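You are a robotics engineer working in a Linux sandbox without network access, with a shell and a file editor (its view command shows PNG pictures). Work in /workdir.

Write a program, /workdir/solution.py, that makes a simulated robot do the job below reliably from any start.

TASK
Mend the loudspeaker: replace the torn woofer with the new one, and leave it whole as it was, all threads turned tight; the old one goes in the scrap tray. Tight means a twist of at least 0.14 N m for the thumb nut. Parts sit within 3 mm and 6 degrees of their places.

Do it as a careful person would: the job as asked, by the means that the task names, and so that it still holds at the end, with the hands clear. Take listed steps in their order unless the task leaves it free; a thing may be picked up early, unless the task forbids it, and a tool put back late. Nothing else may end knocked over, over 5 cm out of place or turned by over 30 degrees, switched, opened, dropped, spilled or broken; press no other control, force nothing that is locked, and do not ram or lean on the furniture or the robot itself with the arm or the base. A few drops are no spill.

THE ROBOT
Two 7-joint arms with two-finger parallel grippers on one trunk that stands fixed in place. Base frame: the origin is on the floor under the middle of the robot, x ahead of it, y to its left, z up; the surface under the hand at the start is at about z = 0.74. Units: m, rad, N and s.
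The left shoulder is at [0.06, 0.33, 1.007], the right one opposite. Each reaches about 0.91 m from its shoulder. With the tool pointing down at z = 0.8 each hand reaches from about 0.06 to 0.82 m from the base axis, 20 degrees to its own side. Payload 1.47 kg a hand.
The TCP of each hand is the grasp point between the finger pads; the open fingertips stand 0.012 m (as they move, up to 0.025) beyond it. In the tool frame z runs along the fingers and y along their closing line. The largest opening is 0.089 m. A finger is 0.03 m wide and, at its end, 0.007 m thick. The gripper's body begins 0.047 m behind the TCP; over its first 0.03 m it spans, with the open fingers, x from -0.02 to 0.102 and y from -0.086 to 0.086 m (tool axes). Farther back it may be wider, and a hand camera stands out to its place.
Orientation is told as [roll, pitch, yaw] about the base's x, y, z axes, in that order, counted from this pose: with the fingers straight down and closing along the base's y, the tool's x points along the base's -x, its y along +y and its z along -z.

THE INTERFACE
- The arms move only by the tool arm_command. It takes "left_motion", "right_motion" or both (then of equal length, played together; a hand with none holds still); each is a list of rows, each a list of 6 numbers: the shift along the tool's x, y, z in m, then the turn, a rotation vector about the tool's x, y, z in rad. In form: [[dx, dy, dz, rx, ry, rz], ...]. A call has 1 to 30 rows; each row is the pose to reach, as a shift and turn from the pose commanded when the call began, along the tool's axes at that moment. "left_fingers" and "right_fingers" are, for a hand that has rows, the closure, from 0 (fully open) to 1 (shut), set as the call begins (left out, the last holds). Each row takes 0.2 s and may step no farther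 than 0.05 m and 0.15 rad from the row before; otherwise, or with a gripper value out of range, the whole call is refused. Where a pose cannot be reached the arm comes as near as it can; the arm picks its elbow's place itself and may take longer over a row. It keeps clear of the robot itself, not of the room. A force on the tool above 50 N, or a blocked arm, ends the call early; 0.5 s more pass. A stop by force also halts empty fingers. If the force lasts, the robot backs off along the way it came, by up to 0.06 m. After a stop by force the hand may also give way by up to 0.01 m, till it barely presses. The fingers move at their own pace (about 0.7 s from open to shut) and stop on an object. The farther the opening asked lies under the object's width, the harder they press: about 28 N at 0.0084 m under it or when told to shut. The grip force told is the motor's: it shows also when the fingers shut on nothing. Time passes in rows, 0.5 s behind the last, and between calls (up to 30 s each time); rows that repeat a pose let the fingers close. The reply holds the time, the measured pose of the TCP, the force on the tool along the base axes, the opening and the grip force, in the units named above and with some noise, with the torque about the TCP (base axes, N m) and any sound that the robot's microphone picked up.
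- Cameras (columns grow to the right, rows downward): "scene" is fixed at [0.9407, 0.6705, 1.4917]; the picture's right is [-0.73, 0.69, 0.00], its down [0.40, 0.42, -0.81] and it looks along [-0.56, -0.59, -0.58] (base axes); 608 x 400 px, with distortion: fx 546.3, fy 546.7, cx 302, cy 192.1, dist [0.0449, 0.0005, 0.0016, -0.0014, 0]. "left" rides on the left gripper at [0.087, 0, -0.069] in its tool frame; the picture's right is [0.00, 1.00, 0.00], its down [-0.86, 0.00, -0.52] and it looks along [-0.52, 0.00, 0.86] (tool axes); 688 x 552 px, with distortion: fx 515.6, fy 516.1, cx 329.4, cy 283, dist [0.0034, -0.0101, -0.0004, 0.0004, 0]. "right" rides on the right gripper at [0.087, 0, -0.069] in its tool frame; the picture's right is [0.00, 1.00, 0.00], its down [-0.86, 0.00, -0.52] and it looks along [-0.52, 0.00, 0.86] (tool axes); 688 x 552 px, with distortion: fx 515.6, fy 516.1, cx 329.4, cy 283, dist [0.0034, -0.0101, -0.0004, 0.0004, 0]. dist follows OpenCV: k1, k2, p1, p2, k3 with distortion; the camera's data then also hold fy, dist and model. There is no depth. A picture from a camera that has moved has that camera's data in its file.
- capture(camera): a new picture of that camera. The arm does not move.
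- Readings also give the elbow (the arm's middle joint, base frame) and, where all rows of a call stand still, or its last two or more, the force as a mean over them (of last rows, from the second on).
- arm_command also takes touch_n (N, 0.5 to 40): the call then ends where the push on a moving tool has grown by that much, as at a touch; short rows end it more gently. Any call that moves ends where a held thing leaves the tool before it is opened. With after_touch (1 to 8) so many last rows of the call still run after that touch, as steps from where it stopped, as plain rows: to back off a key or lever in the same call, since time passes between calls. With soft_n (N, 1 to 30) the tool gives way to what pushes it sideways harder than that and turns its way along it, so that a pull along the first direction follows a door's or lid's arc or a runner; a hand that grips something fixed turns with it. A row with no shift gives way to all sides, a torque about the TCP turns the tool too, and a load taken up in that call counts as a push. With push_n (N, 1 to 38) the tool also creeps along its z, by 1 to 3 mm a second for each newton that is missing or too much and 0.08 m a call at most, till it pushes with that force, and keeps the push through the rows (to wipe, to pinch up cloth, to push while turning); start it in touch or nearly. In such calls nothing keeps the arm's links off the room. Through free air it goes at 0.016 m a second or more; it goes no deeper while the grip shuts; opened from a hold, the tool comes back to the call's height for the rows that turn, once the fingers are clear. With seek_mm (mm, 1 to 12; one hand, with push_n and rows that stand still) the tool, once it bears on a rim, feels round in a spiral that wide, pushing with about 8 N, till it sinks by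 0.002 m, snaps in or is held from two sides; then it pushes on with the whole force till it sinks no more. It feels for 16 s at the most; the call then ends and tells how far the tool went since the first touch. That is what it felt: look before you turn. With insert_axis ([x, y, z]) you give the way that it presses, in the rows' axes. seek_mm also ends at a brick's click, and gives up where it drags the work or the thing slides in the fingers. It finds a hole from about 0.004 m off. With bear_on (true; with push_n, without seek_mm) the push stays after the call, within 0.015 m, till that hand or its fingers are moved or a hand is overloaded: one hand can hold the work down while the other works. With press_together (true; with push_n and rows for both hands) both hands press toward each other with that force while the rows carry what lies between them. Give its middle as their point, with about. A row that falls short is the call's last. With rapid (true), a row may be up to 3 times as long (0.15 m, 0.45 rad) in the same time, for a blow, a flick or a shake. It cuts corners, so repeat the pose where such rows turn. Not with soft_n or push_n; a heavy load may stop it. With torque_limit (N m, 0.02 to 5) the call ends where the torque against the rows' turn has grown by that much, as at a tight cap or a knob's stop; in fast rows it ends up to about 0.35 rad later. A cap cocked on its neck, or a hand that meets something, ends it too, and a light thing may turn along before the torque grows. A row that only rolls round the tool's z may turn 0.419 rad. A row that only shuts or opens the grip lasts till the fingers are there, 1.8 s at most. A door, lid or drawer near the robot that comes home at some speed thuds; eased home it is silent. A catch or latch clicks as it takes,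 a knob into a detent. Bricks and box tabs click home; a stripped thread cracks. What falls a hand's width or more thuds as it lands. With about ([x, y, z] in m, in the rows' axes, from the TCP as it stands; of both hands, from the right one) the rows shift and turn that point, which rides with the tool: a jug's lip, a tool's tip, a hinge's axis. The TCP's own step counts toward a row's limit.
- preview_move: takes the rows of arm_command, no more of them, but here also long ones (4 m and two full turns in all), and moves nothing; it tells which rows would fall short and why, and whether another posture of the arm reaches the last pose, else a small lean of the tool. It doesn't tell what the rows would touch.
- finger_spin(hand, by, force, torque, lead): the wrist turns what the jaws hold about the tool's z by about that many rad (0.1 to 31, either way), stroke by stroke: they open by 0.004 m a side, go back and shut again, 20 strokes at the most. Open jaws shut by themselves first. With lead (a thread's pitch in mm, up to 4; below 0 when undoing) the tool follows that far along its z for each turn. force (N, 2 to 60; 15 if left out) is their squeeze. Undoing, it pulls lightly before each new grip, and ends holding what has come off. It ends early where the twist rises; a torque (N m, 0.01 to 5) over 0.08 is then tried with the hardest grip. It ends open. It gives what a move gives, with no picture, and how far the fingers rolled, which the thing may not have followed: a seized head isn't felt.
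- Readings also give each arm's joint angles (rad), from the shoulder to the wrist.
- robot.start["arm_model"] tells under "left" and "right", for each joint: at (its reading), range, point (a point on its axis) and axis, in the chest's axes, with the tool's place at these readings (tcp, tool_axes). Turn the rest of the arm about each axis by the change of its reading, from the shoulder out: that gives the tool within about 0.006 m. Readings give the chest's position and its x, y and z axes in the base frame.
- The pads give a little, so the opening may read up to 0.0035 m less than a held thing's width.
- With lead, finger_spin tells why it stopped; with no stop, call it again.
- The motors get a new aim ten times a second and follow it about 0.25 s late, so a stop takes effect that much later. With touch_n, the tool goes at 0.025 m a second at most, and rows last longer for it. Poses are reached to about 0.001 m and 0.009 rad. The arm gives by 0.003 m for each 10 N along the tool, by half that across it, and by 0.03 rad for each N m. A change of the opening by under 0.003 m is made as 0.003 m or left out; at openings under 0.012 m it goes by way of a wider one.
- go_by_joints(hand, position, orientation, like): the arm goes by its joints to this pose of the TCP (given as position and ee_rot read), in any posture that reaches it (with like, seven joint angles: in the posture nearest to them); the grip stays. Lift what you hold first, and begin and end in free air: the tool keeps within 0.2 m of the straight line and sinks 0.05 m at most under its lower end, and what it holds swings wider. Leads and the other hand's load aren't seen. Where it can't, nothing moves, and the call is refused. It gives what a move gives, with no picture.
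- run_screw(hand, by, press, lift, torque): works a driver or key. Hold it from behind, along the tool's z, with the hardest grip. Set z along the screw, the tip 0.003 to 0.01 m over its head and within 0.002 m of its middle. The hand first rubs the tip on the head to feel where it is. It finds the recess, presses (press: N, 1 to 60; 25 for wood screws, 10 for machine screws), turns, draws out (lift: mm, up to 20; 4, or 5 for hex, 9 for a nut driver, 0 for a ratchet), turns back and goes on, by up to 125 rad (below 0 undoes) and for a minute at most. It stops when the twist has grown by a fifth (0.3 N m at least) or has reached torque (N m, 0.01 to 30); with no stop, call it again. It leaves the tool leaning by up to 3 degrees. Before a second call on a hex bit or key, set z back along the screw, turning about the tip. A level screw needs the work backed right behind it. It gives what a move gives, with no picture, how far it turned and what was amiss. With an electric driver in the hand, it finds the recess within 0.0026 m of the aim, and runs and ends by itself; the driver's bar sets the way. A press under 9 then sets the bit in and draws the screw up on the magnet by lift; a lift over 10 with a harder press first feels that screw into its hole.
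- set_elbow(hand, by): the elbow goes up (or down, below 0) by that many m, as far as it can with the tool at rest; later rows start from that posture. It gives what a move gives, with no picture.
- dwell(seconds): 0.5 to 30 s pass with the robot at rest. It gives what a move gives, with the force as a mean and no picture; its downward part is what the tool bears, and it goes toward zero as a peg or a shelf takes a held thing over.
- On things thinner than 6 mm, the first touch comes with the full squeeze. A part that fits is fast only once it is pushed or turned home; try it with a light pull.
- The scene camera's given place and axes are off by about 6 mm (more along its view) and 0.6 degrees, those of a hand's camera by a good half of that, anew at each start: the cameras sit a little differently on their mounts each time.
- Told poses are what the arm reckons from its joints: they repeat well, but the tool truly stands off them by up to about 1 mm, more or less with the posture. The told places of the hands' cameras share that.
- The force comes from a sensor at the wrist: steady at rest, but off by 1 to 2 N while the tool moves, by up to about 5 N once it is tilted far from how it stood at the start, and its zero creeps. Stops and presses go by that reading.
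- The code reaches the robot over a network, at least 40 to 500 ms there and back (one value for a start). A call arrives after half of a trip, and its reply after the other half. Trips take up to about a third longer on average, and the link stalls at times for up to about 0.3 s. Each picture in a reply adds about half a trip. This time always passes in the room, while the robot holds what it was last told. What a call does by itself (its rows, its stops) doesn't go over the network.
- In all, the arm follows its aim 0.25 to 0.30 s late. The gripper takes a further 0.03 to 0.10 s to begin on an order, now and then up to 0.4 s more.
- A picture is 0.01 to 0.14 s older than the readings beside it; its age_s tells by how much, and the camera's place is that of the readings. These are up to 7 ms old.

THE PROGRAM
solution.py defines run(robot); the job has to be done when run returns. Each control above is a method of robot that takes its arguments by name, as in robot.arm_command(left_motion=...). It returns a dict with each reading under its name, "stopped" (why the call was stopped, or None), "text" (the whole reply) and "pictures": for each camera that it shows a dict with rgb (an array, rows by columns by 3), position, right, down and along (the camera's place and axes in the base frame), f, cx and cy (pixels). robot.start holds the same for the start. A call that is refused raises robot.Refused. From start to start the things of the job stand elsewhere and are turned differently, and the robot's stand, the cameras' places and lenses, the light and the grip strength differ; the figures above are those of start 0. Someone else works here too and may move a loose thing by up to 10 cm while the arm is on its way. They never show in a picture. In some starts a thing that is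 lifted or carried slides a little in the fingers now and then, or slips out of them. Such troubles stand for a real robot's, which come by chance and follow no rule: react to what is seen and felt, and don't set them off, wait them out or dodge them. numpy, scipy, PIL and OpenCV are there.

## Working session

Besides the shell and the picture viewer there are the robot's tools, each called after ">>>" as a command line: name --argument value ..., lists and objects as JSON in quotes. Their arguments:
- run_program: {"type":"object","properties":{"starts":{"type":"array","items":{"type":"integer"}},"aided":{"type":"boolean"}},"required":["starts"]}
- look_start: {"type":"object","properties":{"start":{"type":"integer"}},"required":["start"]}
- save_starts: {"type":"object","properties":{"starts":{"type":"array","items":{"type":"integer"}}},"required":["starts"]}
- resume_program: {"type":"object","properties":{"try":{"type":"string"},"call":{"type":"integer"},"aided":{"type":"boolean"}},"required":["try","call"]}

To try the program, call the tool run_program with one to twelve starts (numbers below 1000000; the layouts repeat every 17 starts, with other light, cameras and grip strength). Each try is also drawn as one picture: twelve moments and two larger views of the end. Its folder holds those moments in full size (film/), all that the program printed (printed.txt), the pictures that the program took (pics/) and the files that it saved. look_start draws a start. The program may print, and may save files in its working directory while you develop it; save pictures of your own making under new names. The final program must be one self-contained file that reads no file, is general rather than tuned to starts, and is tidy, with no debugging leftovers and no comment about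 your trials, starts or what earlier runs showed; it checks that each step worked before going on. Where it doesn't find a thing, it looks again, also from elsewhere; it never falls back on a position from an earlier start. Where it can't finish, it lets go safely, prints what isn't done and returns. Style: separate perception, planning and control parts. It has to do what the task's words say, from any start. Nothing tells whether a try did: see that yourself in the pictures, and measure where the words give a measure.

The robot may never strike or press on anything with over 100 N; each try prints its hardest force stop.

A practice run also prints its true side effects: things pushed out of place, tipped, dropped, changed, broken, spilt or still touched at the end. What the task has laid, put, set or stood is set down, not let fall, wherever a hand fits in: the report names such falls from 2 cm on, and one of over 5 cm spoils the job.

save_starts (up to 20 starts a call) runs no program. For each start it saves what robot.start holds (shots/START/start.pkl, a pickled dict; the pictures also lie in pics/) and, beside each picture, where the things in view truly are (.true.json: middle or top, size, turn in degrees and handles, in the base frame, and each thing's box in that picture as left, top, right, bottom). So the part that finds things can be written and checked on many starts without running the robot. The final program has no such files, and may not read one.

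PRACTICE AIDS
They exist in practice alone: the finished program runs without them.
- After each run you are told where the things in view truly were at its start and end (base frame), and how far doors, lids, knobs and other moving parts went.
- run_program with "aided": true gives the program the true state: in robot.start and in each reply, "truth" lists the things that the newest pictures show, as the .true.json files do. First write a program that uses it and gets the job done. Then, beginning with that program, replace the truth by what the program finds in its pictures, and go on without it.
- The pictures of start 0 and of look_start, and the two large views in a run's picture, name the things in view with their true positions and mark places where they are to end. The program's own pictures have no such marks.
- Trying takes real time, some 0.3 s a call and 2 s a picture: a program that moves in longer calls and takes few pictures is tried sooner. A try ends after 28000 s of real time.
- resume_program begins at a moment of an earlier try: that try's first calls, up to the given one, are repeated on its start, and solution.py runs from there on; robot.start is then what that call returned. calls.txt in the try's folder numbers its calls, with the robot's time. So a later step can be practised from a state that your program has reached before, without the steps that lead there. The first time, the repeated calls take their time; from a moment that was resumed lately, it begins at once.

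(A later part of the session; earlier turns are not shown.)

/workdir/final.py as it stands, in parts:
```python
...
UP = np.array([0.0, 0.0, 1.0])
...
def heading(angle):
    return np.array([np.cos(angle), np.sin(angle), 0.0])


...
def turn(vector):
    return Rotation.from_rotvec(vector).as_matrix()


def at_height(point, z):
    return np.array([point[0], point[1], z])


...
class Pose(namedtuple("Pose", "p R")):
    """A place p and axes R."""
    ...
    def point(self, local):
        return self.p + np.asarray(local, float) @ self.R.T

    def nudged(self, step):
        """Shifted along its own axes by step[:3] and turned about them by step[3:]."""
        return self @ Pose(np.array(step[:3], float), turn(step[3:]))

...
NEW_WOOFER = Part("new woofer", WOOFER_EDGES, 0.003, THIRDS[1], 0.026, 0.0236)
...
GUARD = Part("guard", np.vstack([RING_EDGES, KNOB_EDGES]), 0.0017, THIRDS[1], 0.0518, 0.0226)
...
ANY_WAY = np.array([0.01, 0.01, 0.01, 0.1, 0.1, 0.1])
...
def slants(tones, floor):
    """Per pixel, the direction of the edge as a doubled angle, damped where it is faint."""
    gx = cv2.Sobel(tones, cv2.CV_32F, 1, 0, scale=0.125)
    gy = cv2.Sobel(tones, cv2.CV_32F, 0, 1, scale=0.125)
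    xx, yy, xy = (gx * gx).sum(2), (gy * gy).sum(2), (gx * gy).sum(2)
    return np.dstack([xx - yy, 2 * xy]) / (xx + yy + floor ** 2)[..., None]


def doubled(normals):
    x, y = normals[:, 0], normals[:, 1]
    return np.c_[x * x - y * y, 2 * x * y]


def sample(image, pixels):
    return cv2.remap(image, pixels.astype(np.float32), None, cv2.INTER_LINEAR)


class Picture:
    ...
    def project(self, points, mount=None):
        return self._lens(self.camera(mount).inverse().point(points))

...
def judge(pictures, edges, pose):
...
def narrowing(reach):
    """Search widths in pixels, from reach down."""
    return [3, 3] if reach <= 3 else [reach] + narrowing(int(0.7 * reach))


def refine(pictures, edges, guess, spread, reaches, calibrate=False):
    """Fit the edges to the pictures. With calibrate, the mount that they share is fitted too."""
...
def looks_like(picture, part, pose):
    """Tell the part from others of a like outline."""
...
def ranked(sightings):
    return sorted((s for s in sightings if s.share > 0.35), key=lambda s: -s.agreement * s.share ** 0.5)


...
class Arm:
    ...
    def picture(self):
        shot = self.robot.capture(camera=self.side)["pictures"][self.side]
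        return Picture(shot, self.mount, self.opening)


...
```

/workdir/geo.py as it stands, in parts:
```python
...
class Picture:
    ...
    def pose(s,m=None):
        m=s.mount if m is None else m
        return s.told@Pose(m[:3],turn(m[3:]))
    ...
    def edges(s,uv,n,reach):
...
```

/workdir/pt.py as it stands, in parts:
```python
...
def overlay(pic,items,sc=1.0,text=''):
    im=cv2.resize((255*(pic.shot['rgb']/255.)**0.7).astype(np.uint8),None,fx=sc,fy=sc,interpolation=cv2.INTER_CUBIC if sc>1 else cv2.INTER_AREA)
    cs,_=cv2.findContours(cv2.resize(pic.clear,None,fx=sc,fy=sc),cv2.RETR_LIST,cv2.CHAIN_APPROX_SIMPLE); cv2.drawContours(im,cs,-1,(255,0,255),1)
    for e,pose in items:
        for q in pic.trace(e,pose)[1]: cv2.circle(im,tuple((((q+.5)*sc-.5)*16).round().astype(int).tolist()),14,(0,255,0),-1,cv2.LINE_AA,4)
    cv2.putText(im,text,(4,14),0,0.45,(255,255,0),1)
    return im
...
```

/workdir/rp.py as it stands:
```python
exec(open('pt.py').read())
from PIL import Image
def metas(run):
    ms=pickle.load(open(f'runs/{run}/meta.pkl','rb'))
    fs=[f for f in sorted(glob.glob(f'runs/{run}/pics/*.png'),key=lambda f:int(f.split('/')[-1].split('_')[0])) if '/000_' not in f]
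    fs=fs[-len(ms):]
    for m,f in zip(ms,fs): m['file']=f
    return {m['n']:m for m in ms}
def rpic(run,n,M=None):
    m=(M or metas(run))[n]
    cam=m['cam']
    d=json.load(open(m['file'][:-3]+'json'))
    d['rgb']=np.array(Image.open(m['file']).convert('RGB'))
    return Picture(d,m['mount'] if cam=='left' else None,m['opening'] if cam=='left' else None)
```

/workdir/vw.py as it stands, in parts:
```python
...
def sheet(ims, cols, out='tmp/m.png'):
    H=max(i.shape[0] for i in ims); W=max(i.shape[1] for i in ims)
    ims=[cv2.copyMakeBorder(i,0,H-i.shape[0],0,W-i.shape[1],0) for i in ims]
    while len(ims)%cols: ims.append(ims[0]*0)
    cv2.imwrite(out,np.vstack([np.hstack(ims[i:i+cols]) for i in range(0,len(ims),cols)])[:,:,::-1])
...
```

View /workdir/tmp/m.png

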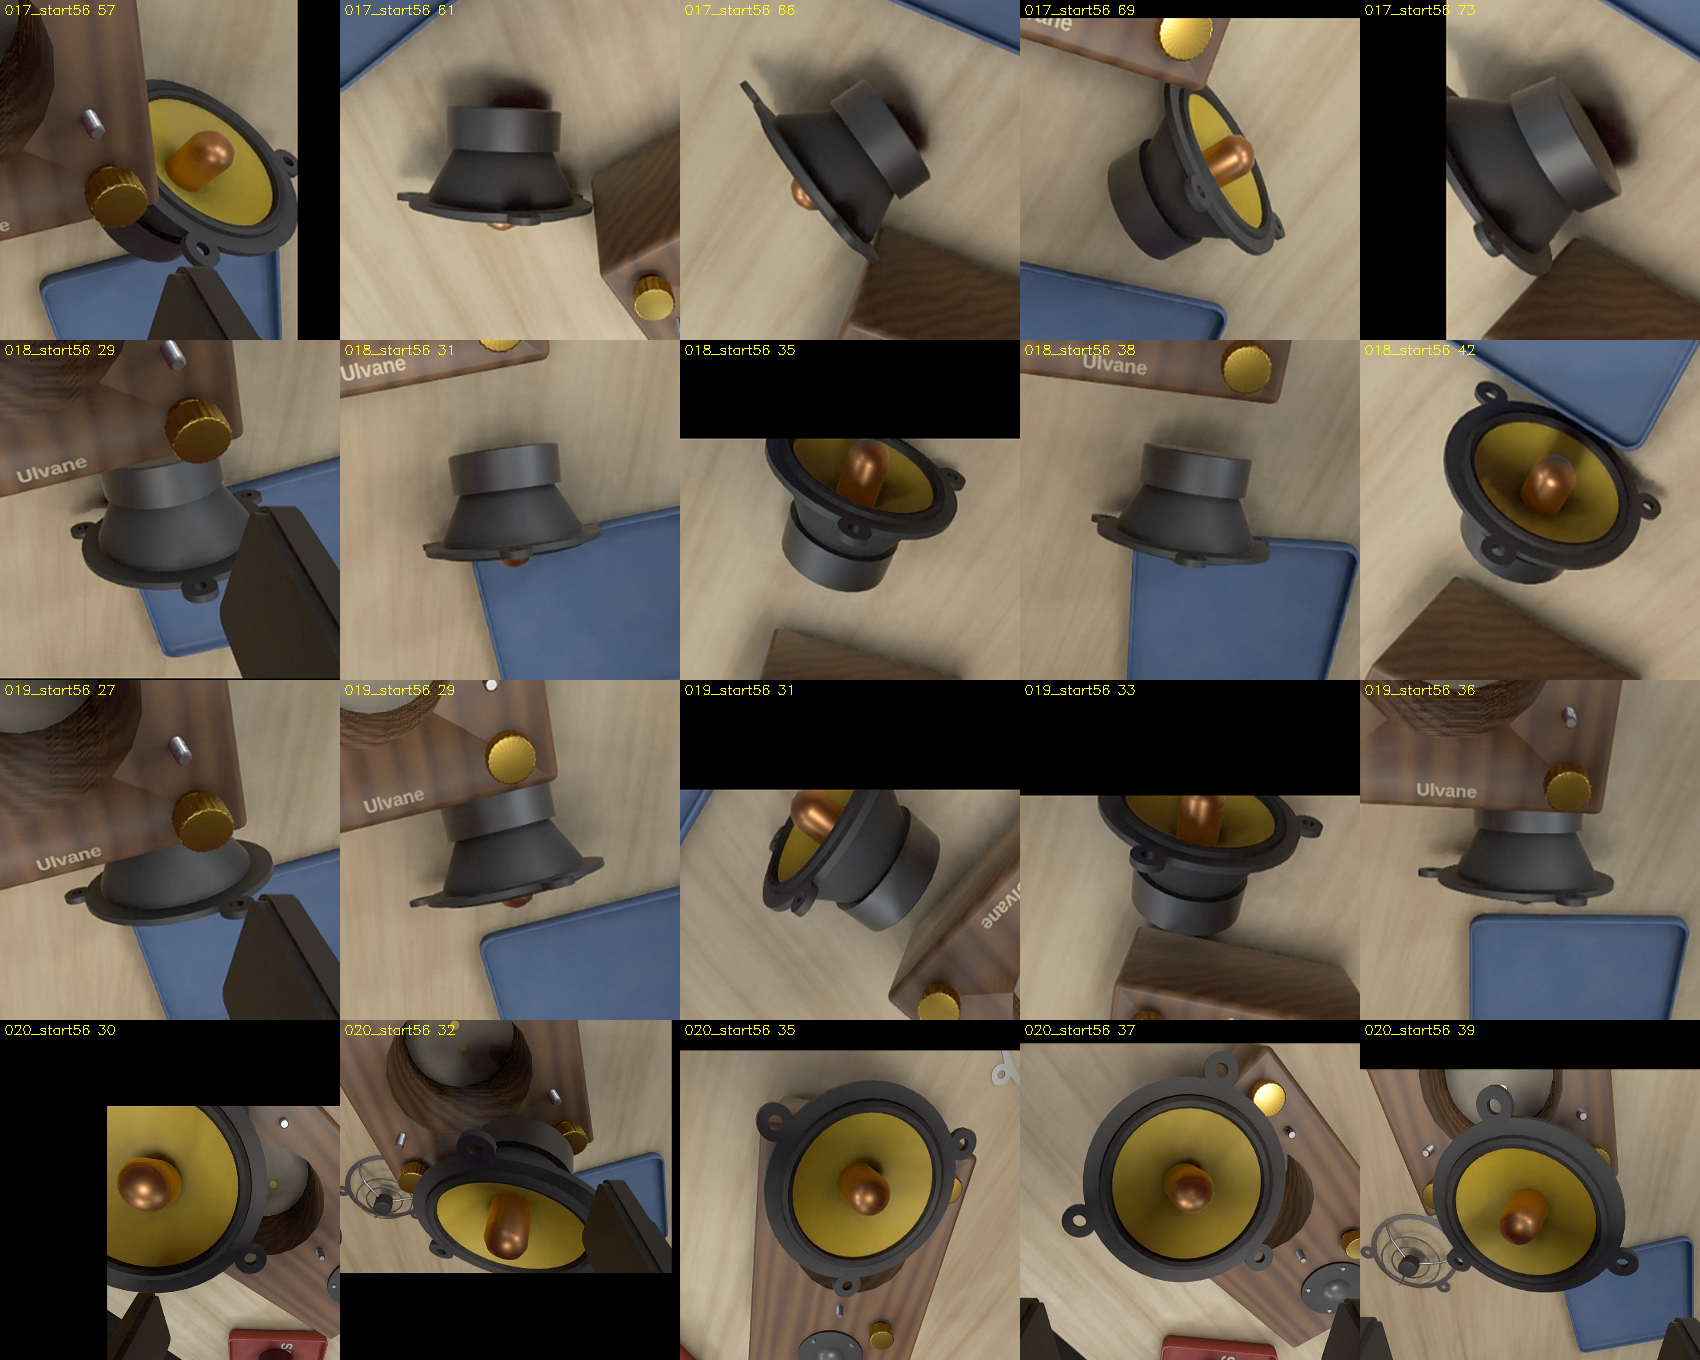

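```bash
cd /workdir && cat > tmp/s1.py <<'EOF'
exec(open('rp.py').read())
def tipped(tilt, toward):
    return turn(tilt * heading(toward + np.pi / 2))
def scan(picture, part, centre, radius, tilts, count=10):
    rims = part.edges[(np.abs(part.edges[:, 2] - part.plane) < 0.007) & (np.hypot(*part.edges[:, :2].T) < 0.057)][::3]
    field = slants(cv2.GaussianBlur(picture.tones, (0, 0), 2.0), 0.01) * picture.clear[..., None]
    field = cv2.GaussianBlur(field, (0, 0), 1.5)
    steps = np.arange(-radius, radius, 0.005)
    places = centre + np.array([[x, y, 0] for x in steps for y in steps if np.hypot(x, y) < radius])
    found = []
    for tilt in tilts:
        for toward in np.linspace(0, 2 * np.pi, int(24 * np.sin(tilt)) + 1, endpoint=False):
            R = tipped(tilt, toward)
            points = places[:, None] + rims[:, :3] @ R.T
            pixels = picture.project(points)
            along = picture.project(points + 1e-4 * np.cross(UP, rims[:, 3:6]) @ R.T) - pixels
            along /= np.linalg.norm(along, axis=2, keepdims=True) + 1e-12
            score = -(sample(field, pixels) * doubled(along.reshape(-1, 2)).reshape(along.shape)).sum(2).mean(1)
            facing = (picture.told.p - places) @ R[:, 2] / np.linalg.norm(picture.told.p - places, axis=1)
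            score = score * (facing > 0.3)
            found.append((score.max(), Pose(places[score.argmax()], R)))
    return sorted(found, key=lambda f: -f[0])[:count]
def polish(picture, part, guess):
    rims = part.edges[(np.abs(part.edges[:, 2] - part.plane) < 0.007) & (np.hypot(*part.edges[:, :2].T) < 0.057)]
    s = refine([picture], rims, guess, np.array([0.02,0.02,0.02,0.2,0.2,0]), narrowing(14))
    s = max((judge([picture], part.edges, s.pose.nudged([0,0,0,0,0,a])) for a in np.arange(0, part.period, 0.07)), key=lambda s: s.agreement)
    return refine([picture], part.edges, s.pose, ANY_WAY, narrowing(6))
def mid(part,pose): return pose.point([0.007,0,-0.0187 if 'woofer' in part.name else 0.0185])
if __name__=='__main__':
  ims=[]
  for run,part,name,zs,tilts in [(r,NEW_WOOFER,'new woofer',[0.795],[1.2]) for r in ('017','018','019')]+[('020',NEW_WOOFER,'new woofer',[0.9,0.92],[0,0.2,0.4])]+[(r,GUARD,'wire guard',[0.865,0.88],[0,0.2,0.4]) for r in ('013','014')]:
    run+='_start56'; M=metas(run); k=0
    for n,m in M.items():
        t=[t for t in m['truth'] or [] if t['name']==name and 'centre' in t and t['tilt']>3]
        if not t or m['cam']!='left' or 'survey' not in m['where']: continue
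        k+=1
        if k>5: break
        p=rpic(run,n,M); c=np.array(t[0]['centre']); t0=time.time()
        G=sum((scan(p,part,at_height(c+[0.03,0.04,0],z),0.17,tilts,6) for z in zs),[]); t1=time.time()
        S=ranked(polish(p,part,g) for _,g in G)
        if not S: print(run,n,'none'); continue
        s=S[0]
        print(run,n,'scan %.2f'%max(g[0] for g in G),'a %.2f sh %.2f'%s[1:],'tilt %.0f/%d'%(np.degrees(s.pose.tilt),t[0]['tilt']),'z %.3f'%s.pose.p[2],'err',(1000*(mid(part,s.pose)-c)).round(),looks_like(p,part,s.pose),'%.1f %.1f s'%(t1-t0,time.time()-t1))
        ims.append(overlay(p,[(part.edges,s.pose)],0.5,f'{run} {n}'))
  sheet(ims,5)
EOF
python3 tmp/s1.py
```

```text
017_start56 66 scan 0.47 a 0.33 sh 1.00 tilt 66/70 z 0.787 err [-8. 14. -6.] False 1.2 0.4 s
017_start56 69 scan 0.68 a 0.67 sh 1.00 tilt 71/70 z 0.786 err [-3.  5.  6.] True 1.1 0.3 s
017_start56 73 scan 0.43 a 0.35 sh 0.92 tilt 60/70 z 0.792 err [-9.  7. -3.] False 1.2 0.3 s
017_start56 75 scan 0.35 a 0.30 sh 1.00 tilt 69/70 z 0.813 err [  51. -100.   20.] False 1.1 0.3 s
017_start56 77 none
018_start56 35 scan 0.50 a 0.86 sh 0.70 tilt 70/68 z 0.793 err [  5.   6. -10.] True 1.1 0.3 s
018_start56 38 scan 0.47 a 0.47 sh 0.96 tilt 73/68 z 0.785 err [196.  31. -10.] False 1.0 0.3 s
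018_start56 42 scan 0.78 a 0.93 sh 1.00 tilt 69/68 z 0.792 err [  6.   6. -11.] True 1.0 0.3 s
018_start56 49 scan 0.34 a 0.49 sh 0.86 tilt 77/68 z 0.806 err [ 92. -56.  15.] False 0.9 0.3 s
018_start56 51 none
019_start56 33 scan 0.40 a 0.84 sh 0.62 tilt 71/68 z 0.794 err [ 9.  5. -5.] True 1.0 0.3 s
019_start56 36 scan 0.47 a 0.38 sh 1.00 tilt 68/68 z 0.807 err [185.  57.  14.] False 0.9 0.2 s
019_start56 40 scan 0.79 a 0.94 sh 1.00 tilt 68/68 z 0.793 err [ 8.  5. -7.] True 0.9 0.3 s
019_start56 47 scan 0.36 a 0.35 sh 1.00 tilt 74/68 z 0.825 err [161. -79.  34.] False 1.1 0.3 s
019_start56 49 none
020_start56 35 scan 0.71 a 0.97 sh 1.00 tilt 18/18 z 0.926 err [ 3. 12. -2.] True 1.7 0.8 s
020_start56 41 scan 0.71 a 0.94 sh 1.00 tilt 18/18 z 0.926 err [ 3. 11. -2.] True 1.6 0.5 s
020_start56 54 scan 0.48 a 0.94 sh 0.58 tilt 18/18 z 0.927 err [ 3. 15. -0.] True 1.5 0.8 s
020_start56 61 scan 0.63 a 0.97 sh 0.69 tilt 18/18 z 0.927 err [ 3. 12. -1.] True 1.4 0.6 s
020_start56 67 none
013_start56 60 scan 0.77 a 0.92 sh 1.00 tilt 8/9 z 0.873 err [ 2. 12.  2.] True 1.3 0.6 s
013_start56 63 scan 0.77 a 0.89 sh 1.00 tilt 9/9 z 0.872 err [ 1. 11.  2.] True 1.4 0.6 s
013_start56 71 scan 0.53 a 0.93 sh 0.61 tilt 8/9 z 0.872 err [ 2. 13.  2.] False 1.2 0.6 s
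013_start56 73 scan 0.79 a 0.95 sh 1.00 tilt 8/9 z 0.873 err [ 2. 12.  2.] True 1.4 0.8 s
013_start56 75 none
014_start56 31 scan 0.65 a 0.94 sh 1.00 tilt 10/10 z 0.860 err [-2. 12. -2.] True 1.3 0.6 s
014_start56 34 scan 0.70 a 0.87 sh 1.00 tilt 10/10 z 0.859 err [-2. 12. -3.] True 1.4 0.6 s
014_start56 38 scan 0.59 a 0.87 sh 0.90 tilt 10/10 z 0.860 err [-3. 14. -2.] True 1.5 0.8 s
014_start56 40 scan 0.60 a 0.91 sh 0.88 tilt 10/10 z 0.861 err [-2. 12. -1.] True 1.6 0.5 s
014_start56 42 none
```

```bash
cd /workdir; ls; wc -l src/*.py; cat mk.sh; cat src/a_head.py src/b_see.py
```

```text
base.py
cam.py
ex1.py
ex2.py
exp.py
final.py
geo.py
lay.py
lg.sh
mk.sh
mock.py
mont.py
pics
pt.py
rp.py
runs
shots
solution.py
src
start0
t1.py
t10.py
t11.py
t12.py
t13.py
t14.py
t15.py
t16.py
t2.py
t3.py
t4.py
t5.py
t6.py
t7.py
t8.py
t9.py
tmp
vw.py
   77 src/a_head.py
  415 src/b_see.py
  183 src/c_plan.py
  118 src/d_arm.py
  341 src/e_bench.py
  312 src/f_job.py
   31 src/y_exp.py
   90 src/z_dev.py
 1567 total
#!/bin/bash
cd /workdir; cat src/[a-f]_*.py > final.py
if [ "$1" = final ]; then cp final.py solution.py; else cat final.py src/z_dev.py $1 > solution.py; fi
python3 -m pyflakes final.py 2>/dev/null; cd tmp && python3 -c "exec(open('../solution.py').read())" && wc -l ../final.py
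"""Replace a loudspeaker's torn woofer with the new one.

The file has three parts: perception (edge models of the parts, fitted to the
pictures), planning (reach, wrist angles, places to put things) and control
(moves of one arm, and the job's steps built from them).
"""
from collections import namedtuple
from functools import partial

import cv2
import numpy as np
from scipy.spatial.transform import Rotation

UP = np.array([0.0, 0.0, 1.0])
THIRDS = np.radians([0.0, 120.0, 240.0])


def heading(angle):
    return np.array([np.cos(angle), np.sin(angle), 0.0])


def wrap(angle, period=2 * np.pi):
    return (angle + period / 2) % period - period / 2


def turn(vector):
    return Rotation.from_rotvec(vector).as_matrix()


def at_height(point, z):
    return np.array([point[0], point[1], z])


def apart(a, b):
    """Distance of two points as seen from above."""
    return float(np.hypot(a[0] - b[0], a[1] - b[1]))


def outside(dx, dy):
    """Distance from a rectangle, given how far a point lies beyond its sides (below 0: inside it)."""
    return np.hypot(np.maximum(dx, 0), np.maximum(dy, 0)) + np.minimum(np.maximum(dx, dy), 0)


class Pose(namedtuple("Pose", "p R")):
    """A place p and axes R."""

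    @staticmethod
    def level(point, yaw=0.0):
        return Pose(np.array(point, float), turn(yaw * UP))

    def __matmul__(self, other):
        return Pose(self.p + self.R @ other.p, self.R @ other.R)

    def inverse(self):
        return Pose(-self.R.T @ self.p, self.R.T)

    def point(self, local):
        return self.p + np.asarray(local, float) @ self.R.T

    def nudged(self, step):
        """Shifted along its own axes by step[:3] and turned about them by step[3:]."""
        return self @ Pose(np.array(step[:3], float), turn(step[3:]))

    def lifted(self, height):
        """Shifted along its own z."""
        return self.shifted(height * self.R[:, 2])

    def shifted(self, step):
        return Pose(self.p + step, self.R)

    @property
    def yaw(self):
        return float(np.arctan2(self.R[1, 0], self.R[0, 0]))

    @property
    def tilt(self):
        return float(np.arccos(np.clip(self.R[2, 2], -1, 1)))


# --------------------------------------------------------------------------
# The parts
#
# The cabinet's frame lies in its baffle, on the woofer's axis, with x toward
# the tweeter. The frames of woofer, guard and nut lie in their seating faces.
# --------------------------------------------------------------------------

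TABLE_Z = 0.74
CABINET_HEIGHT = 0.122
CABINET_BACK, CABINET_FRONT, CABINET_SIDE = -0.083, 0.167, 0.0775
STUDS = np.array([0.062 * heading(a) for a in THIRDS])
STUD_HEIGHT = 0.013
FLANGE = 0.004              # thickness of a woofer's flange
WOOFER_DEPTH = 0.056        # from the flange down to the magnet's foot
KNOB_TOP = 0.037
NUT_SEAT = 0.006            # a tight nut's foot, over the baffle
NUT_LOOSE = 0.012           # the foot of a nut that only rests on its stud
NUT_HEIGHT = 0.018
TRAY_FLOOR, TRAY_HALF = 0.004, 0.09
PITCH = 0.001


def arc(radius, z, count, centre=(0, 0), span=(0, 2 * np.pi), wall=0.0):
    """Edge points as rows of place, outward normal and the height of the wall below them."""
    angles = span[0] + (span[1] - span[0]) * (np.arange(count) + 0.5) / count
    normals = np.array([heading(a) for a in angles])
    return np.c_[at_height(centre, z) + radius * normals, normals, np.full(count, wall)]


def rectangle(back, front, side, z, pitch=0.009):
    corners = np.array([[front, -side, z], [front, side, z], [back, side, z], [back, -side, z]])
    rows = []
    for a, b in zip(corners, np.roll(corners, -1, axis=0)):
        length = np.linalg.norm(b - a)
        along = (b - a) / length
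        for s in np.linspace(0.015, length - 0.015, int(length / pitch)):
            rows.append(np.r_[a + s * along, np.cross(along, UP), 0.0])
    return np.array(rows)


def eared_rim(z, wall):
    rim = [arc(0.0565, z, 20, span=(a + 0.22, a + 1.87), wall=wall) for a in THIRDS]
    ears = [arc(0.009, z, 12, stud, (a - 1.9, a + 1.9), wall) for a, stud in zip(THIRDS, STUDS)]
    return np.vstack(rim + ears)


def raised(edges, z):
    return edges + np.r_[z * UP, np.zeros(4)]


BOX_EDGES = np.vstack([rectangle(-0.0823, 0.166, 0.0768, -0.0027),
                       arc(0.0307, 0.002, 36, (0.1192, 0), wall=0.002)])
STUD_EDGES = arc(0.0021, STUD_HEIGHT, 16)
WOOFER_EDGES = np.vstack([eared_rim(0.0036, 0.0036), arc(0.0418, 0.0032, 60)])
RING_EDGES = np.vstack([arc(0.0496, 0.0017, 54), eared_rim(0.0017, 0.0)])
KNOB_EDGES = arc(0.0109, 0.0363, 24)
NUT_EDGES = np.vstack([arc(0.0101, 0.0174, 32), arc(0.0105, 0.0166, 24, wall=0.0095)])
LOUDSPEAKER_EDGES = np.vstack([BOX_EDGES, raised(RING_EDGES[:114], FLANGE), raised(KNOB_EDGES, FLANGE)])


class Part(namedtuple("Part", "name edges plane period grip width")):
    """A kind of thing.

    plane is the height at which most of its edges lie, period the turn after which it looks the
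    same, grip the TCP's height over its frame when it is held, width the opening in that grip.
    """

    def spread(self, rise, lean=0.0):
        """How far a fit may move it, along and about its own axes."""
        return np.array([0.01, 0.01, rise, lean, lean, 0.1 * (self.period > 0)])

    def turned_like(self, pose, yaw):
        """Of the poses in which it looks the same as in this one, that nearest to the yaw."""
        return pose.nudged([0, 0, 0, 0, 0, yaw - pose.yaw + wrap(pose.yaw - yaw, self.period or 1e-9)])


NEW_WOOFER = Part("new woofer", WOOFER_EDGES, 0.003, THIRDS[1], 0.026, 0.0236)
OLD_WOOFER = NEW_WOOFER._replace(name="torn woofer")
GUARD = Part("guard", np.vstack([RING_EDGES, KNOB_EDGES]), 0.0017, THIRDS[1], 0.0518, 0.0226)
NUT = Part("thumb nut", NUT_EDGES, 0.0174, 0.0, 0.032, 0.0212)
NUTS = [NUT._replace(name=f"{which} thumb nut") for which in ("first", "second", "third")]
SCRAP_TRAY = Part("scrap tray", rectangle(-0.089, 0.089, 0.089, 0.024), 0.024, np.pi / 2, None, None)
CABINET = Part("cabinet", BOX_EDGES, 0.0, 2 * np.pi, None, None)
LOUDSPEAKER = CABINET._replace(edges=LOUDSPEAKER_EDGES)


def from_cabinet(cabinet, points):
    """How far points lie outside the cabinet's outline (below 0: inside it)."""
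    local = cabinet.inverse().point(points)
    along = np.maximum(CABINET_BACK - local[..., 0], local[..., 0] - CABINET_FRONT)
    return outside(along, np.abs(local[..., 1]) - CABINET_SIDE)


# --------------------------------------------------------------------------
# Perception
# --------------------------------------------------------------------------

HAND_CAMERA = Pose(np.array([0.087, 0.0, -0.069]),
                   np.array([[0, 1, 0], [-0.857, 0, -0.516], [-0.516, 0, 0.857]]).T)
MOUNT_SPREAD = np.r_[[0.003] * 3, [0.006] * 3]
ANY_WAY = np.array([0.01, 0.01, 0.01, 0.1, 0.1, 0.1])
PADS = 0.02                 # how far beyond the TCP the pads pinch

# A part as found: its pose, how well the picture's edges agree (0 to 1), the share in view.
Sighting = namedtuple("Sighting", "pose agreement share")


def fingertip(opening):
    """How far the fingertips stand beyond the TCP."""
    return 0.025 - 0.013 * (max(opening - 0.025, 0) / 0.064) ** 2


def slants(tones, floor):
    """Per pixel, the direction of the edge as a doubled angle, damped where it is faint."""
    gx = cv2.Sobel(tones, cv2.CV_32F, 1, 0, scale=0.125)
    gy = cv2.Sobel(tones, cv2.CV_32F, 0, 1, scale=0.125)
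    xx, yy, xy = (gx * gx).sum(2), (gy * gy).sum(2), (gx * gy).sum(2)
    return np.dstack([xx - yy, 2 * xy]) / (xx + yy + floor ** 2)[..., None]


def doubled(normals):
    x, y = normals[:, 0], normals[:, 1]
    return np.c_[x * x - y * y, 2 * x * y]


def sample(image, pixels):
    return cv2.remap(image, pixels.astype(np.float32), None, cv2.INTER_LINEAR)


class Picture:
    """A picture with its camera. `mount` corrects the camera's told pose."""

    def __init__(self, shot, mount=None, opening=None):
        self.shot = shot
        self.mount = np.zeros(6) if mount is None else mount
        u, _, vt = np.linalg.svd(np.array([shot["right"], shot["down"], shot["along"]], float).T)
        self.told = Pose(np.array(shot["position"], float), u @ vt)
        logs = np.log(cv2.GaussianBlur(shot["rgb"].astype(np.float32), (0, 0), 0.9) + 20)
        red, green, blue = cv2.split(logs)
        self.tones = np.dstack([logs.mean(2), red - blue, green - (red + blue) / 2])
        self.slants = slants(self.tones, 0.015)
        self.clear = np.ones(logs.shape[:2], np.uint8)
        if opening is not None:
            self._hide_fingers(opening)

    def _hide_fingers(self, opening):
        tip = fingertip(opening)
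        finger = np.array([[0.012, 0, tip], [0.012, 0.007, tip], [-0.014, 0, tip],
                           [-0.016, 0, tip - 0.03], [-0.016, 0, -0.03], [0.012, 0.016, tip - 0.04],
                           [0.012, 0.022, tip - 0.06]]) + [0, opening / 2, 0]
        for side in (-1, 1):
            pixels = self._lens(HAND_CAMERA.nudged(self.mount).inverse().point(finger * [1, side, 1]))
            cv2.fillConvexPoly(self.clear, cv2.convexHull(pixels.round().astype(np.int32)), 0)
        self.clear = cv2.erode(self.clear, np.ones((13, 13), np.uint8))

    def _lens(self, points):
        shot = self.shot
        k1, k2, p1, p2, k3 = shot.get("dist", np.zeros(5))
        depth = np.maximum(points[..., 2], 1e-4)
        x, y = (np.clip(points[..., i] / depth, -1.5, 1.5) for i in (0, 1))
        r = x * x + y * y
        u = x * k + 2 * p1 * x * y + p2 * (r + 2 * x * x)
        v = y * k + p1 * (r + 2 * y * y) + 2 * p2 * x * y
        return np.stack([shot["cx"] + shot["f"] * u, shot["cy"] + shot.get("fy", shot["f"]) * v], -1)

    def camera(self, mount=None):
        return self.told.nudged(self.mount if mount is None else mount)

    def project(self, points, mount=None):
        return self._lens(self.camera(mount).inverse().point(points))

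    def in_view(self, pixels):
        return sample(self.clear, pixels) > 0

    def colours(self, points):
        """The colours at those of the points that are in view."""
        pixels = self.project(points)[None]
        return sample(self.shot["rgb"], pixels)[self.in_view(pixels)].astype(float)

    def from_above(self, centre, half, grain):
        """The tones of a level square round centre (columns along x, rows along y), and what of it is in view."""
        steps = grain * np.arange(-round(half / grain), round(half / grain) + 1)
        x, y = np.meshgrid(steps, steps)
        pixels = self.project(centre + np.dstack([x, y, 0 * x]))
        blur = 0.4 * grain * self.shot["f"] / np.linalg.norm(self.told.p - centre)
        return sample(cv2.GaussianBlur(self.tones, (0, 0), blur), pixels), self.in_view(pixels)

    def trace(self, edges, pose):
        """Where the edges should show: their points in the part's frame, pixels and pixel normals."""
        facing = ((pose.inverse().point(self.camera().p) - edges[:, :3]) * edges[:, 3:6]).sum(1) > 0
        points = edges[:, :3] - np.outer(facing * edges[:, 6], UP)
        pixels = self.project(pose.point(points))
        along = self.project(pose.point(points + 1e-4 * np.cross(UP, edges[:, 3:6]))) - pixels
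        along /= np.linalg.norm(along, axis=1, keepdims=True) + 1e-12
        return points, pixels, along[:, ::-1] * [1, -1]

    def nearest_edges(self, pixels, normals, reach):
        """The best edge within reach along each normal, and a weight for it."""
        steps = np.arange(-reach - 1, reach + 1.01, 0.5)
        line = pixels[:, None] + normals[:, None] * steps[None, :, None]
        along = (normals[:, ::-1] * [1, -1])[:, None]
        profile = sum(sample(self.tones, line + k * along) for k in (-1.5, 0, 1.5)) / 3
        slope, steps = np.linalg.norm(profile[:, 2:] - profile[:, :-2], axis=2), steps[2:-2]
        before, here, after = slope[:, :-2], slope[:, 1:-1], slope[:, 2:]
        merit = here * (here >= before) * (here > after) * np.exp(-(steps / reach) ** 2)
        best = np.arange(len(pixels)), merit.argmax(1)
        a, b, c = before[best], here[best], after[best]
        offset = steps[best[1]] + 0.25 * (a - c) / np.minimum(a - 2 * b + c, -1e-6)
        found = (merit[best] > 0) & self.in_view(line).all(1)
        return pixels + normals * (found * offset)[:, None], found * b * b / (b * b + 0.03 ** 2)


def judge(pictures, edges, pose):
    marks = []
    for picture in pictures:
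        _, pixels, normals = picture.trace(edges, pose)
        agree = (sample(picture.slants, pixels[None])[0] * doubled(normals)).sum(1)
        marks.extend(agree[picture.in_view(pixels[None])[0]])
    return Sighting(pose, float(np.mean(marks)) if marks else 0.0, len(marks) / len(edges) / len(pictures))


def narrowing(reach):
    """Search widths in pixels, from reach down."""
    return [3, 3] if reach <= 3 else [reach] + narrowing(int(0.7 * reach))


def refine(pictures, edges, guess, spread, reaches, calibrate=False):
    """Fit the edges to the pictures. With calibrate, the mount that they share is fitted too."""
    spread = np.r_[spread, MOUNT_SPREAD * calibrate]
    free = np.flatnonzero(spread)
    state = np.r_[np.zeros(6), pictures[0].mount]
    for reach in reaches:
        matches = []
        for picture in pictures:
            points, pixels, normals = picture.trace(edges, guess.nudged(state[:6]))
            matches.append((picture, points, normals, *picture.nearest_edges(pixels, normals, reach)))

        def misses(x):
            pose = guess.nudged(x[:6])
            return np.concatenate([((picture.project(pose.point(points), x[6:]) - found) * normals).sum(1)
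                                   for picture, points, normals, found, _ in matches])

        miss, trust = misses(state), np.concatenate([match[-1] for match in matches])
        slopes = np.array([(misses(state + 1e-5 * np.eye(12)[i]) - miss) / 1e-5 for i in free]).T
        prior, step = spread[free] ** -2.0, np.zeros(len(free))
        for _ in range(6):
            weight = trust / (1 + (4 * (miss + slopes @ step) / reach) ** 2) / (reach / 2) ** 2
            step = np.linalg.solve(slopes.T @ (slopes * weight[:, None]) + np.diag(prior),
                                   -slopes.T @ (weight * miss) - prior * state[free])
        state[free] += step
        for picture in pictures:
            picture.mount = state[6:].copy()
    return judge(pictures, edges, guess.nudged(state[:6]))


def candidates(picture, part, centre, radius, count):
    """Level poses at centre's height, within radius of it, where the part's flat edges show best.

    Also tells by about how many pixels they may be off.
    """
    edges = part.edges[np.abs(part.edges[:, 2] - part.plane) < 0.007]
    extent = np.hypot(edges[:, 0], edges[:, 1]).max()
    pixel = np.linalg.norm(picture.told.p - centre) / picture.shot["f"]
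    grain = max(pixel, extent / 60, radius / 160)
    span, margin = round(radius / grain), round(extent / grain) + 1
    tones, seen = picture.from_above(centre + part.plane * UP, (span + margin) * grain, grain)
    field = slants(tones, 0.02) * cv2.erode(seen.astype(np.uint8), np.ones((5, 5), np.uint8))[..., None]
    field = cv2.GaussianBlur(field, (0, 0), 0.8)
    best = np.full((2 * span + 1,) * 2, -np.inf)
    best_yaw = np.zeros_like(best)
    for yaw in np.linspace(0, part.period, int(part.period / 0.06) + 1, endpoint=False):
        spin = turn(yaw * UP)
        columns, rows = ((edges[:, :3] @ spin.T)[:, :2] / grain).round().astype(int).T + margin
        template = np.zeros((2 * margin + 1, 2 * margin + 1, 2), np.float32)
        np.add.at(template, (rows, columns), doubled(edges[:, 3:6] @ spin.T))
        score = cv2.matchTemplate(field, template, cv2.TM_CCORR)
        best_yaw[score > best] = yaw
        best = np.maximum(best, score)
    poses = []
    for _ in range(count):
        row, column = np.unravel_index(best.argmax(), best.shape)
        poses.append(Pose.level(centre + grain * np.array([column - span, row - span, 0]), best_yaw[row, column]))
        cv2.circle(best, (int(column), int(row)), max(3, margin // 3), -1e9, -1)
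    return poses, max(5, round(2.5 * grain / pixel))


def hue_shares(picture, pose, radii, z):
    """Of a ring on a part: the shares that are yellow and red."""
    rgb = picture.colours(pose.point(np.vstack([arc(r, z, 24)[:, :3] for r in radii])))
    if len(rgb) == 0:
        return 0.0, 0.0
    red, green, blue = rgb.T
    return np.mean((blue < 0.5 * green) & (green > 0.5 * red)), np.mean((green < 0.5 * red) & (blue > 0.6 * green))


def is_brass(rgb):
    red, green, blue = np.moveaxis(np.asarray(rgb, float), -1, 0)
    return (blue < 0.48 * red) & (blue < 0.7 * green) & (green < 0.95 * red)


def looks_like(picture, part, pose):
    """Tell the part from others of a like outline."""
    if part is GUARD:
        return judge([picture], KNOB_EDGES, pose).agreement > 0.45
    if part is NEW_WOOFER:
        return hue_shares(picture, pose, (0.03, 0.037), 0.0)[0] > 0.5
    if part is OLD_WOOFER:
        return hue_shares(picture, pose, (0.03, 0.037), 0.0)[0] < 0.2
    if part is SCRAP_TRAY:
        return hue_shares(picture, pose, (0.06, 0.075), TRAY_FLOOR)[1] > 0.4
    if part in NUTS:
        top = picture.colours(pose.point(arc(0.007, NUT_HEIGHT, 24)[:, :3]))
        glare = (top[:, 0] > 245) & (top[:, 2] < 235)
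        return (is_brass(top) | glare).sum() > 0.5 * len(top)
    return True


def ranked(sightings):
    return sorted((s for s in sightings if s.share > 0.35), key=lambda s: -s.agreement * s.share ** 0.5)


def detect(picture, part, centre, radius):
    """Sightings of the part at about centre's height and within radius of it, the best first."""
    guesses, reach = candidates(picture, part, centre, radius, 4)
    found = ranked(refine([picture], part.edges, guess, part.spread(0.002), narrowing(reach)) for guess in guesses)
    return [s for s in found if looks_like(picture, part, s.pose)]


def recognise(pictures, part, lead, levels, others=()):
    """The part's pose near the lead, as the pictures show it together, or None.

    It is looked for at the lead's height and then at the levels, and is not at one of the others.
    """
    eared = part.period == THIRDS[1]
    spread = part.spread(0.004, 0.05 * eared)
    for z in [lead.p[2]] + [z for z in levels if abs(z - lead.p[2]) > 0.004]:
        centre = at_height(lead.p, z)
        guesses = [s.pose for picture in pictures for s in detect(picture, part, centre, 0.04)[:3]]
        rough = [refine(pictures, part.edges, guess, spread, narrowing(12)) for guess in guesses + [Pose(centre, lead.R)]]
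        for found in (refine(pictures, part.edges, s.pose, spread, narrowing(6)) for s in ranked(rough)):
            if (found.agreement > (0.72 if eared else 0.6) and all(apart(found.pose.p, other) > 0.012 for other in others)
                    and any(looks_like(picture, part, found.pose) for picture in pictures)):
                return found.pose
    return None


def nut_on_stud(pictures, stud):
    """The pose of the nut on this stud, or None."""
    guesses = [Pose.level(stud + foot * UP) for foot in (NUT_SEAT, NUT_LOOSE)]
    for found in ranked(refine(pictures, NUT.edges, guess, NUT.spread(0.003), narrowing(8)) for guess in guesses):
        if found.agreement > 0.55 and apart(found.pose.p, stud) < 0.004:
            return found.pose
    return None


def cabinet_exactly(pictures, pose):
    """The cabinet's pose, sharpened by the tips of its studs or the nuts on them."""
    offsets = []
    for stud in pose.point(STUDS):
        tip = refine(pictures, STUD_EDGES, Pose.level(stud), NUT.spread(0.0003) * [0.2, 0.2, 1, 0, 0, 0], narrowing(4))
        found = nut_on_stud(pictures, stud) or (tip.pose if tip.agreement > 0.5 else Pose.level(stud))
        offsets.append(at_height(found.p - stud, 0.0))
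    return pose.shifted(np.median(offsets, axis=0))


def pose_in_hand(picture, part, hand, expected):
    """The best sighting of a held part, which may have slid or swung between the pads.

    Of a nut, the one view tells only how far down it sits.
    """
    spread = np.array([0.0001, 0.0001, 0.004, 0, 0, 0]) if part in NUTS else ANY_WAY
    best = refine([picture], part.edges, expected, spread, narrowing(6))
    if best.agreement > 0.8:
        return best
    pads = hand.nudged([0, 0, -PADS, 0, 0, 0])
    grasp = pads.inverse() @ expected
    swings = [0] if part in NUTS else np.radians([0, -12, 12, -28, 28, -45, 45])
    others = ranked(refine([picture], part.edges, pads.nudged([0, 0, -down, 0, swing, 0]) @ grasp, spread, narrowing(9))
                    for swing in swings for down in (0, 0.003, 0.006, 0.009))
    return others[0] if others and others[0].agreement > best.agreement + 0.08 else best


class TableMap:
    """Where round the cabinet the pictures have shown bare table top."""

    HALF, GRAIN = 0.5, 0.005

    def __init__(self, cabinet):
        self.cabinet = cabinet
        self.centre = cabinet.p - CABINET_HEIGHT * UP
        steps = self.GRAIN * np.arange(-round(self.HALF / self.GRAIN), round(self.HALF / self.GRAIN) + 1)
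        x, y = np.meshgrid(steps, steps)
        self.points = self.centre + np.dstack([x, y, 0 * x])
        self.bare = np.zeros(x.shape, bool)

    def add(self, picture):
        """Bare table is coloured like the ground beside the cabinet, and joined to it without an edge."""
        tones, seen = picture.from_above(self.centre, self.HALF, self.GRAIN)
        gap = from_cabinet(self.cabinet, self.points)
        beside = seen & (gap > 0.03) & (gap < 0.2) & (self.points[..., 0] > self.centre[0])
        if beside.sum() < 200:
            return
        lighter = beside & (tones[..., 0] >= np.median(tones[beside][:, 0]))
        alike = (np.abs(tones - np.median(tones[lighter], axis=0)) < [0.5, 0.15, 0.07]).all(2)
        even = cv2.morphologyEx(tones[..., 0], cv2.MORPH_GRADIENT, np.ones((3, 3))) < 0.14
        _, patches = cv2.connectedComponents((seen & alike & even).astype(np.uint8), connectivity=4)
        self.bare |= (patches > 0) & np.isin(patches, patches[beside])

    def clear_places(self, radius):
        """The points that have nothing but bare table within radius."""
        bare = cv2.medianBlur(np.pad(self.bare, 2).astype(np.uint8), 3)
        return self.points[cv2.distanceTransform(bare, cv2.DIST_L2, 5)[2:-2, 2:-2] * self.GRAIN > radius]
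```

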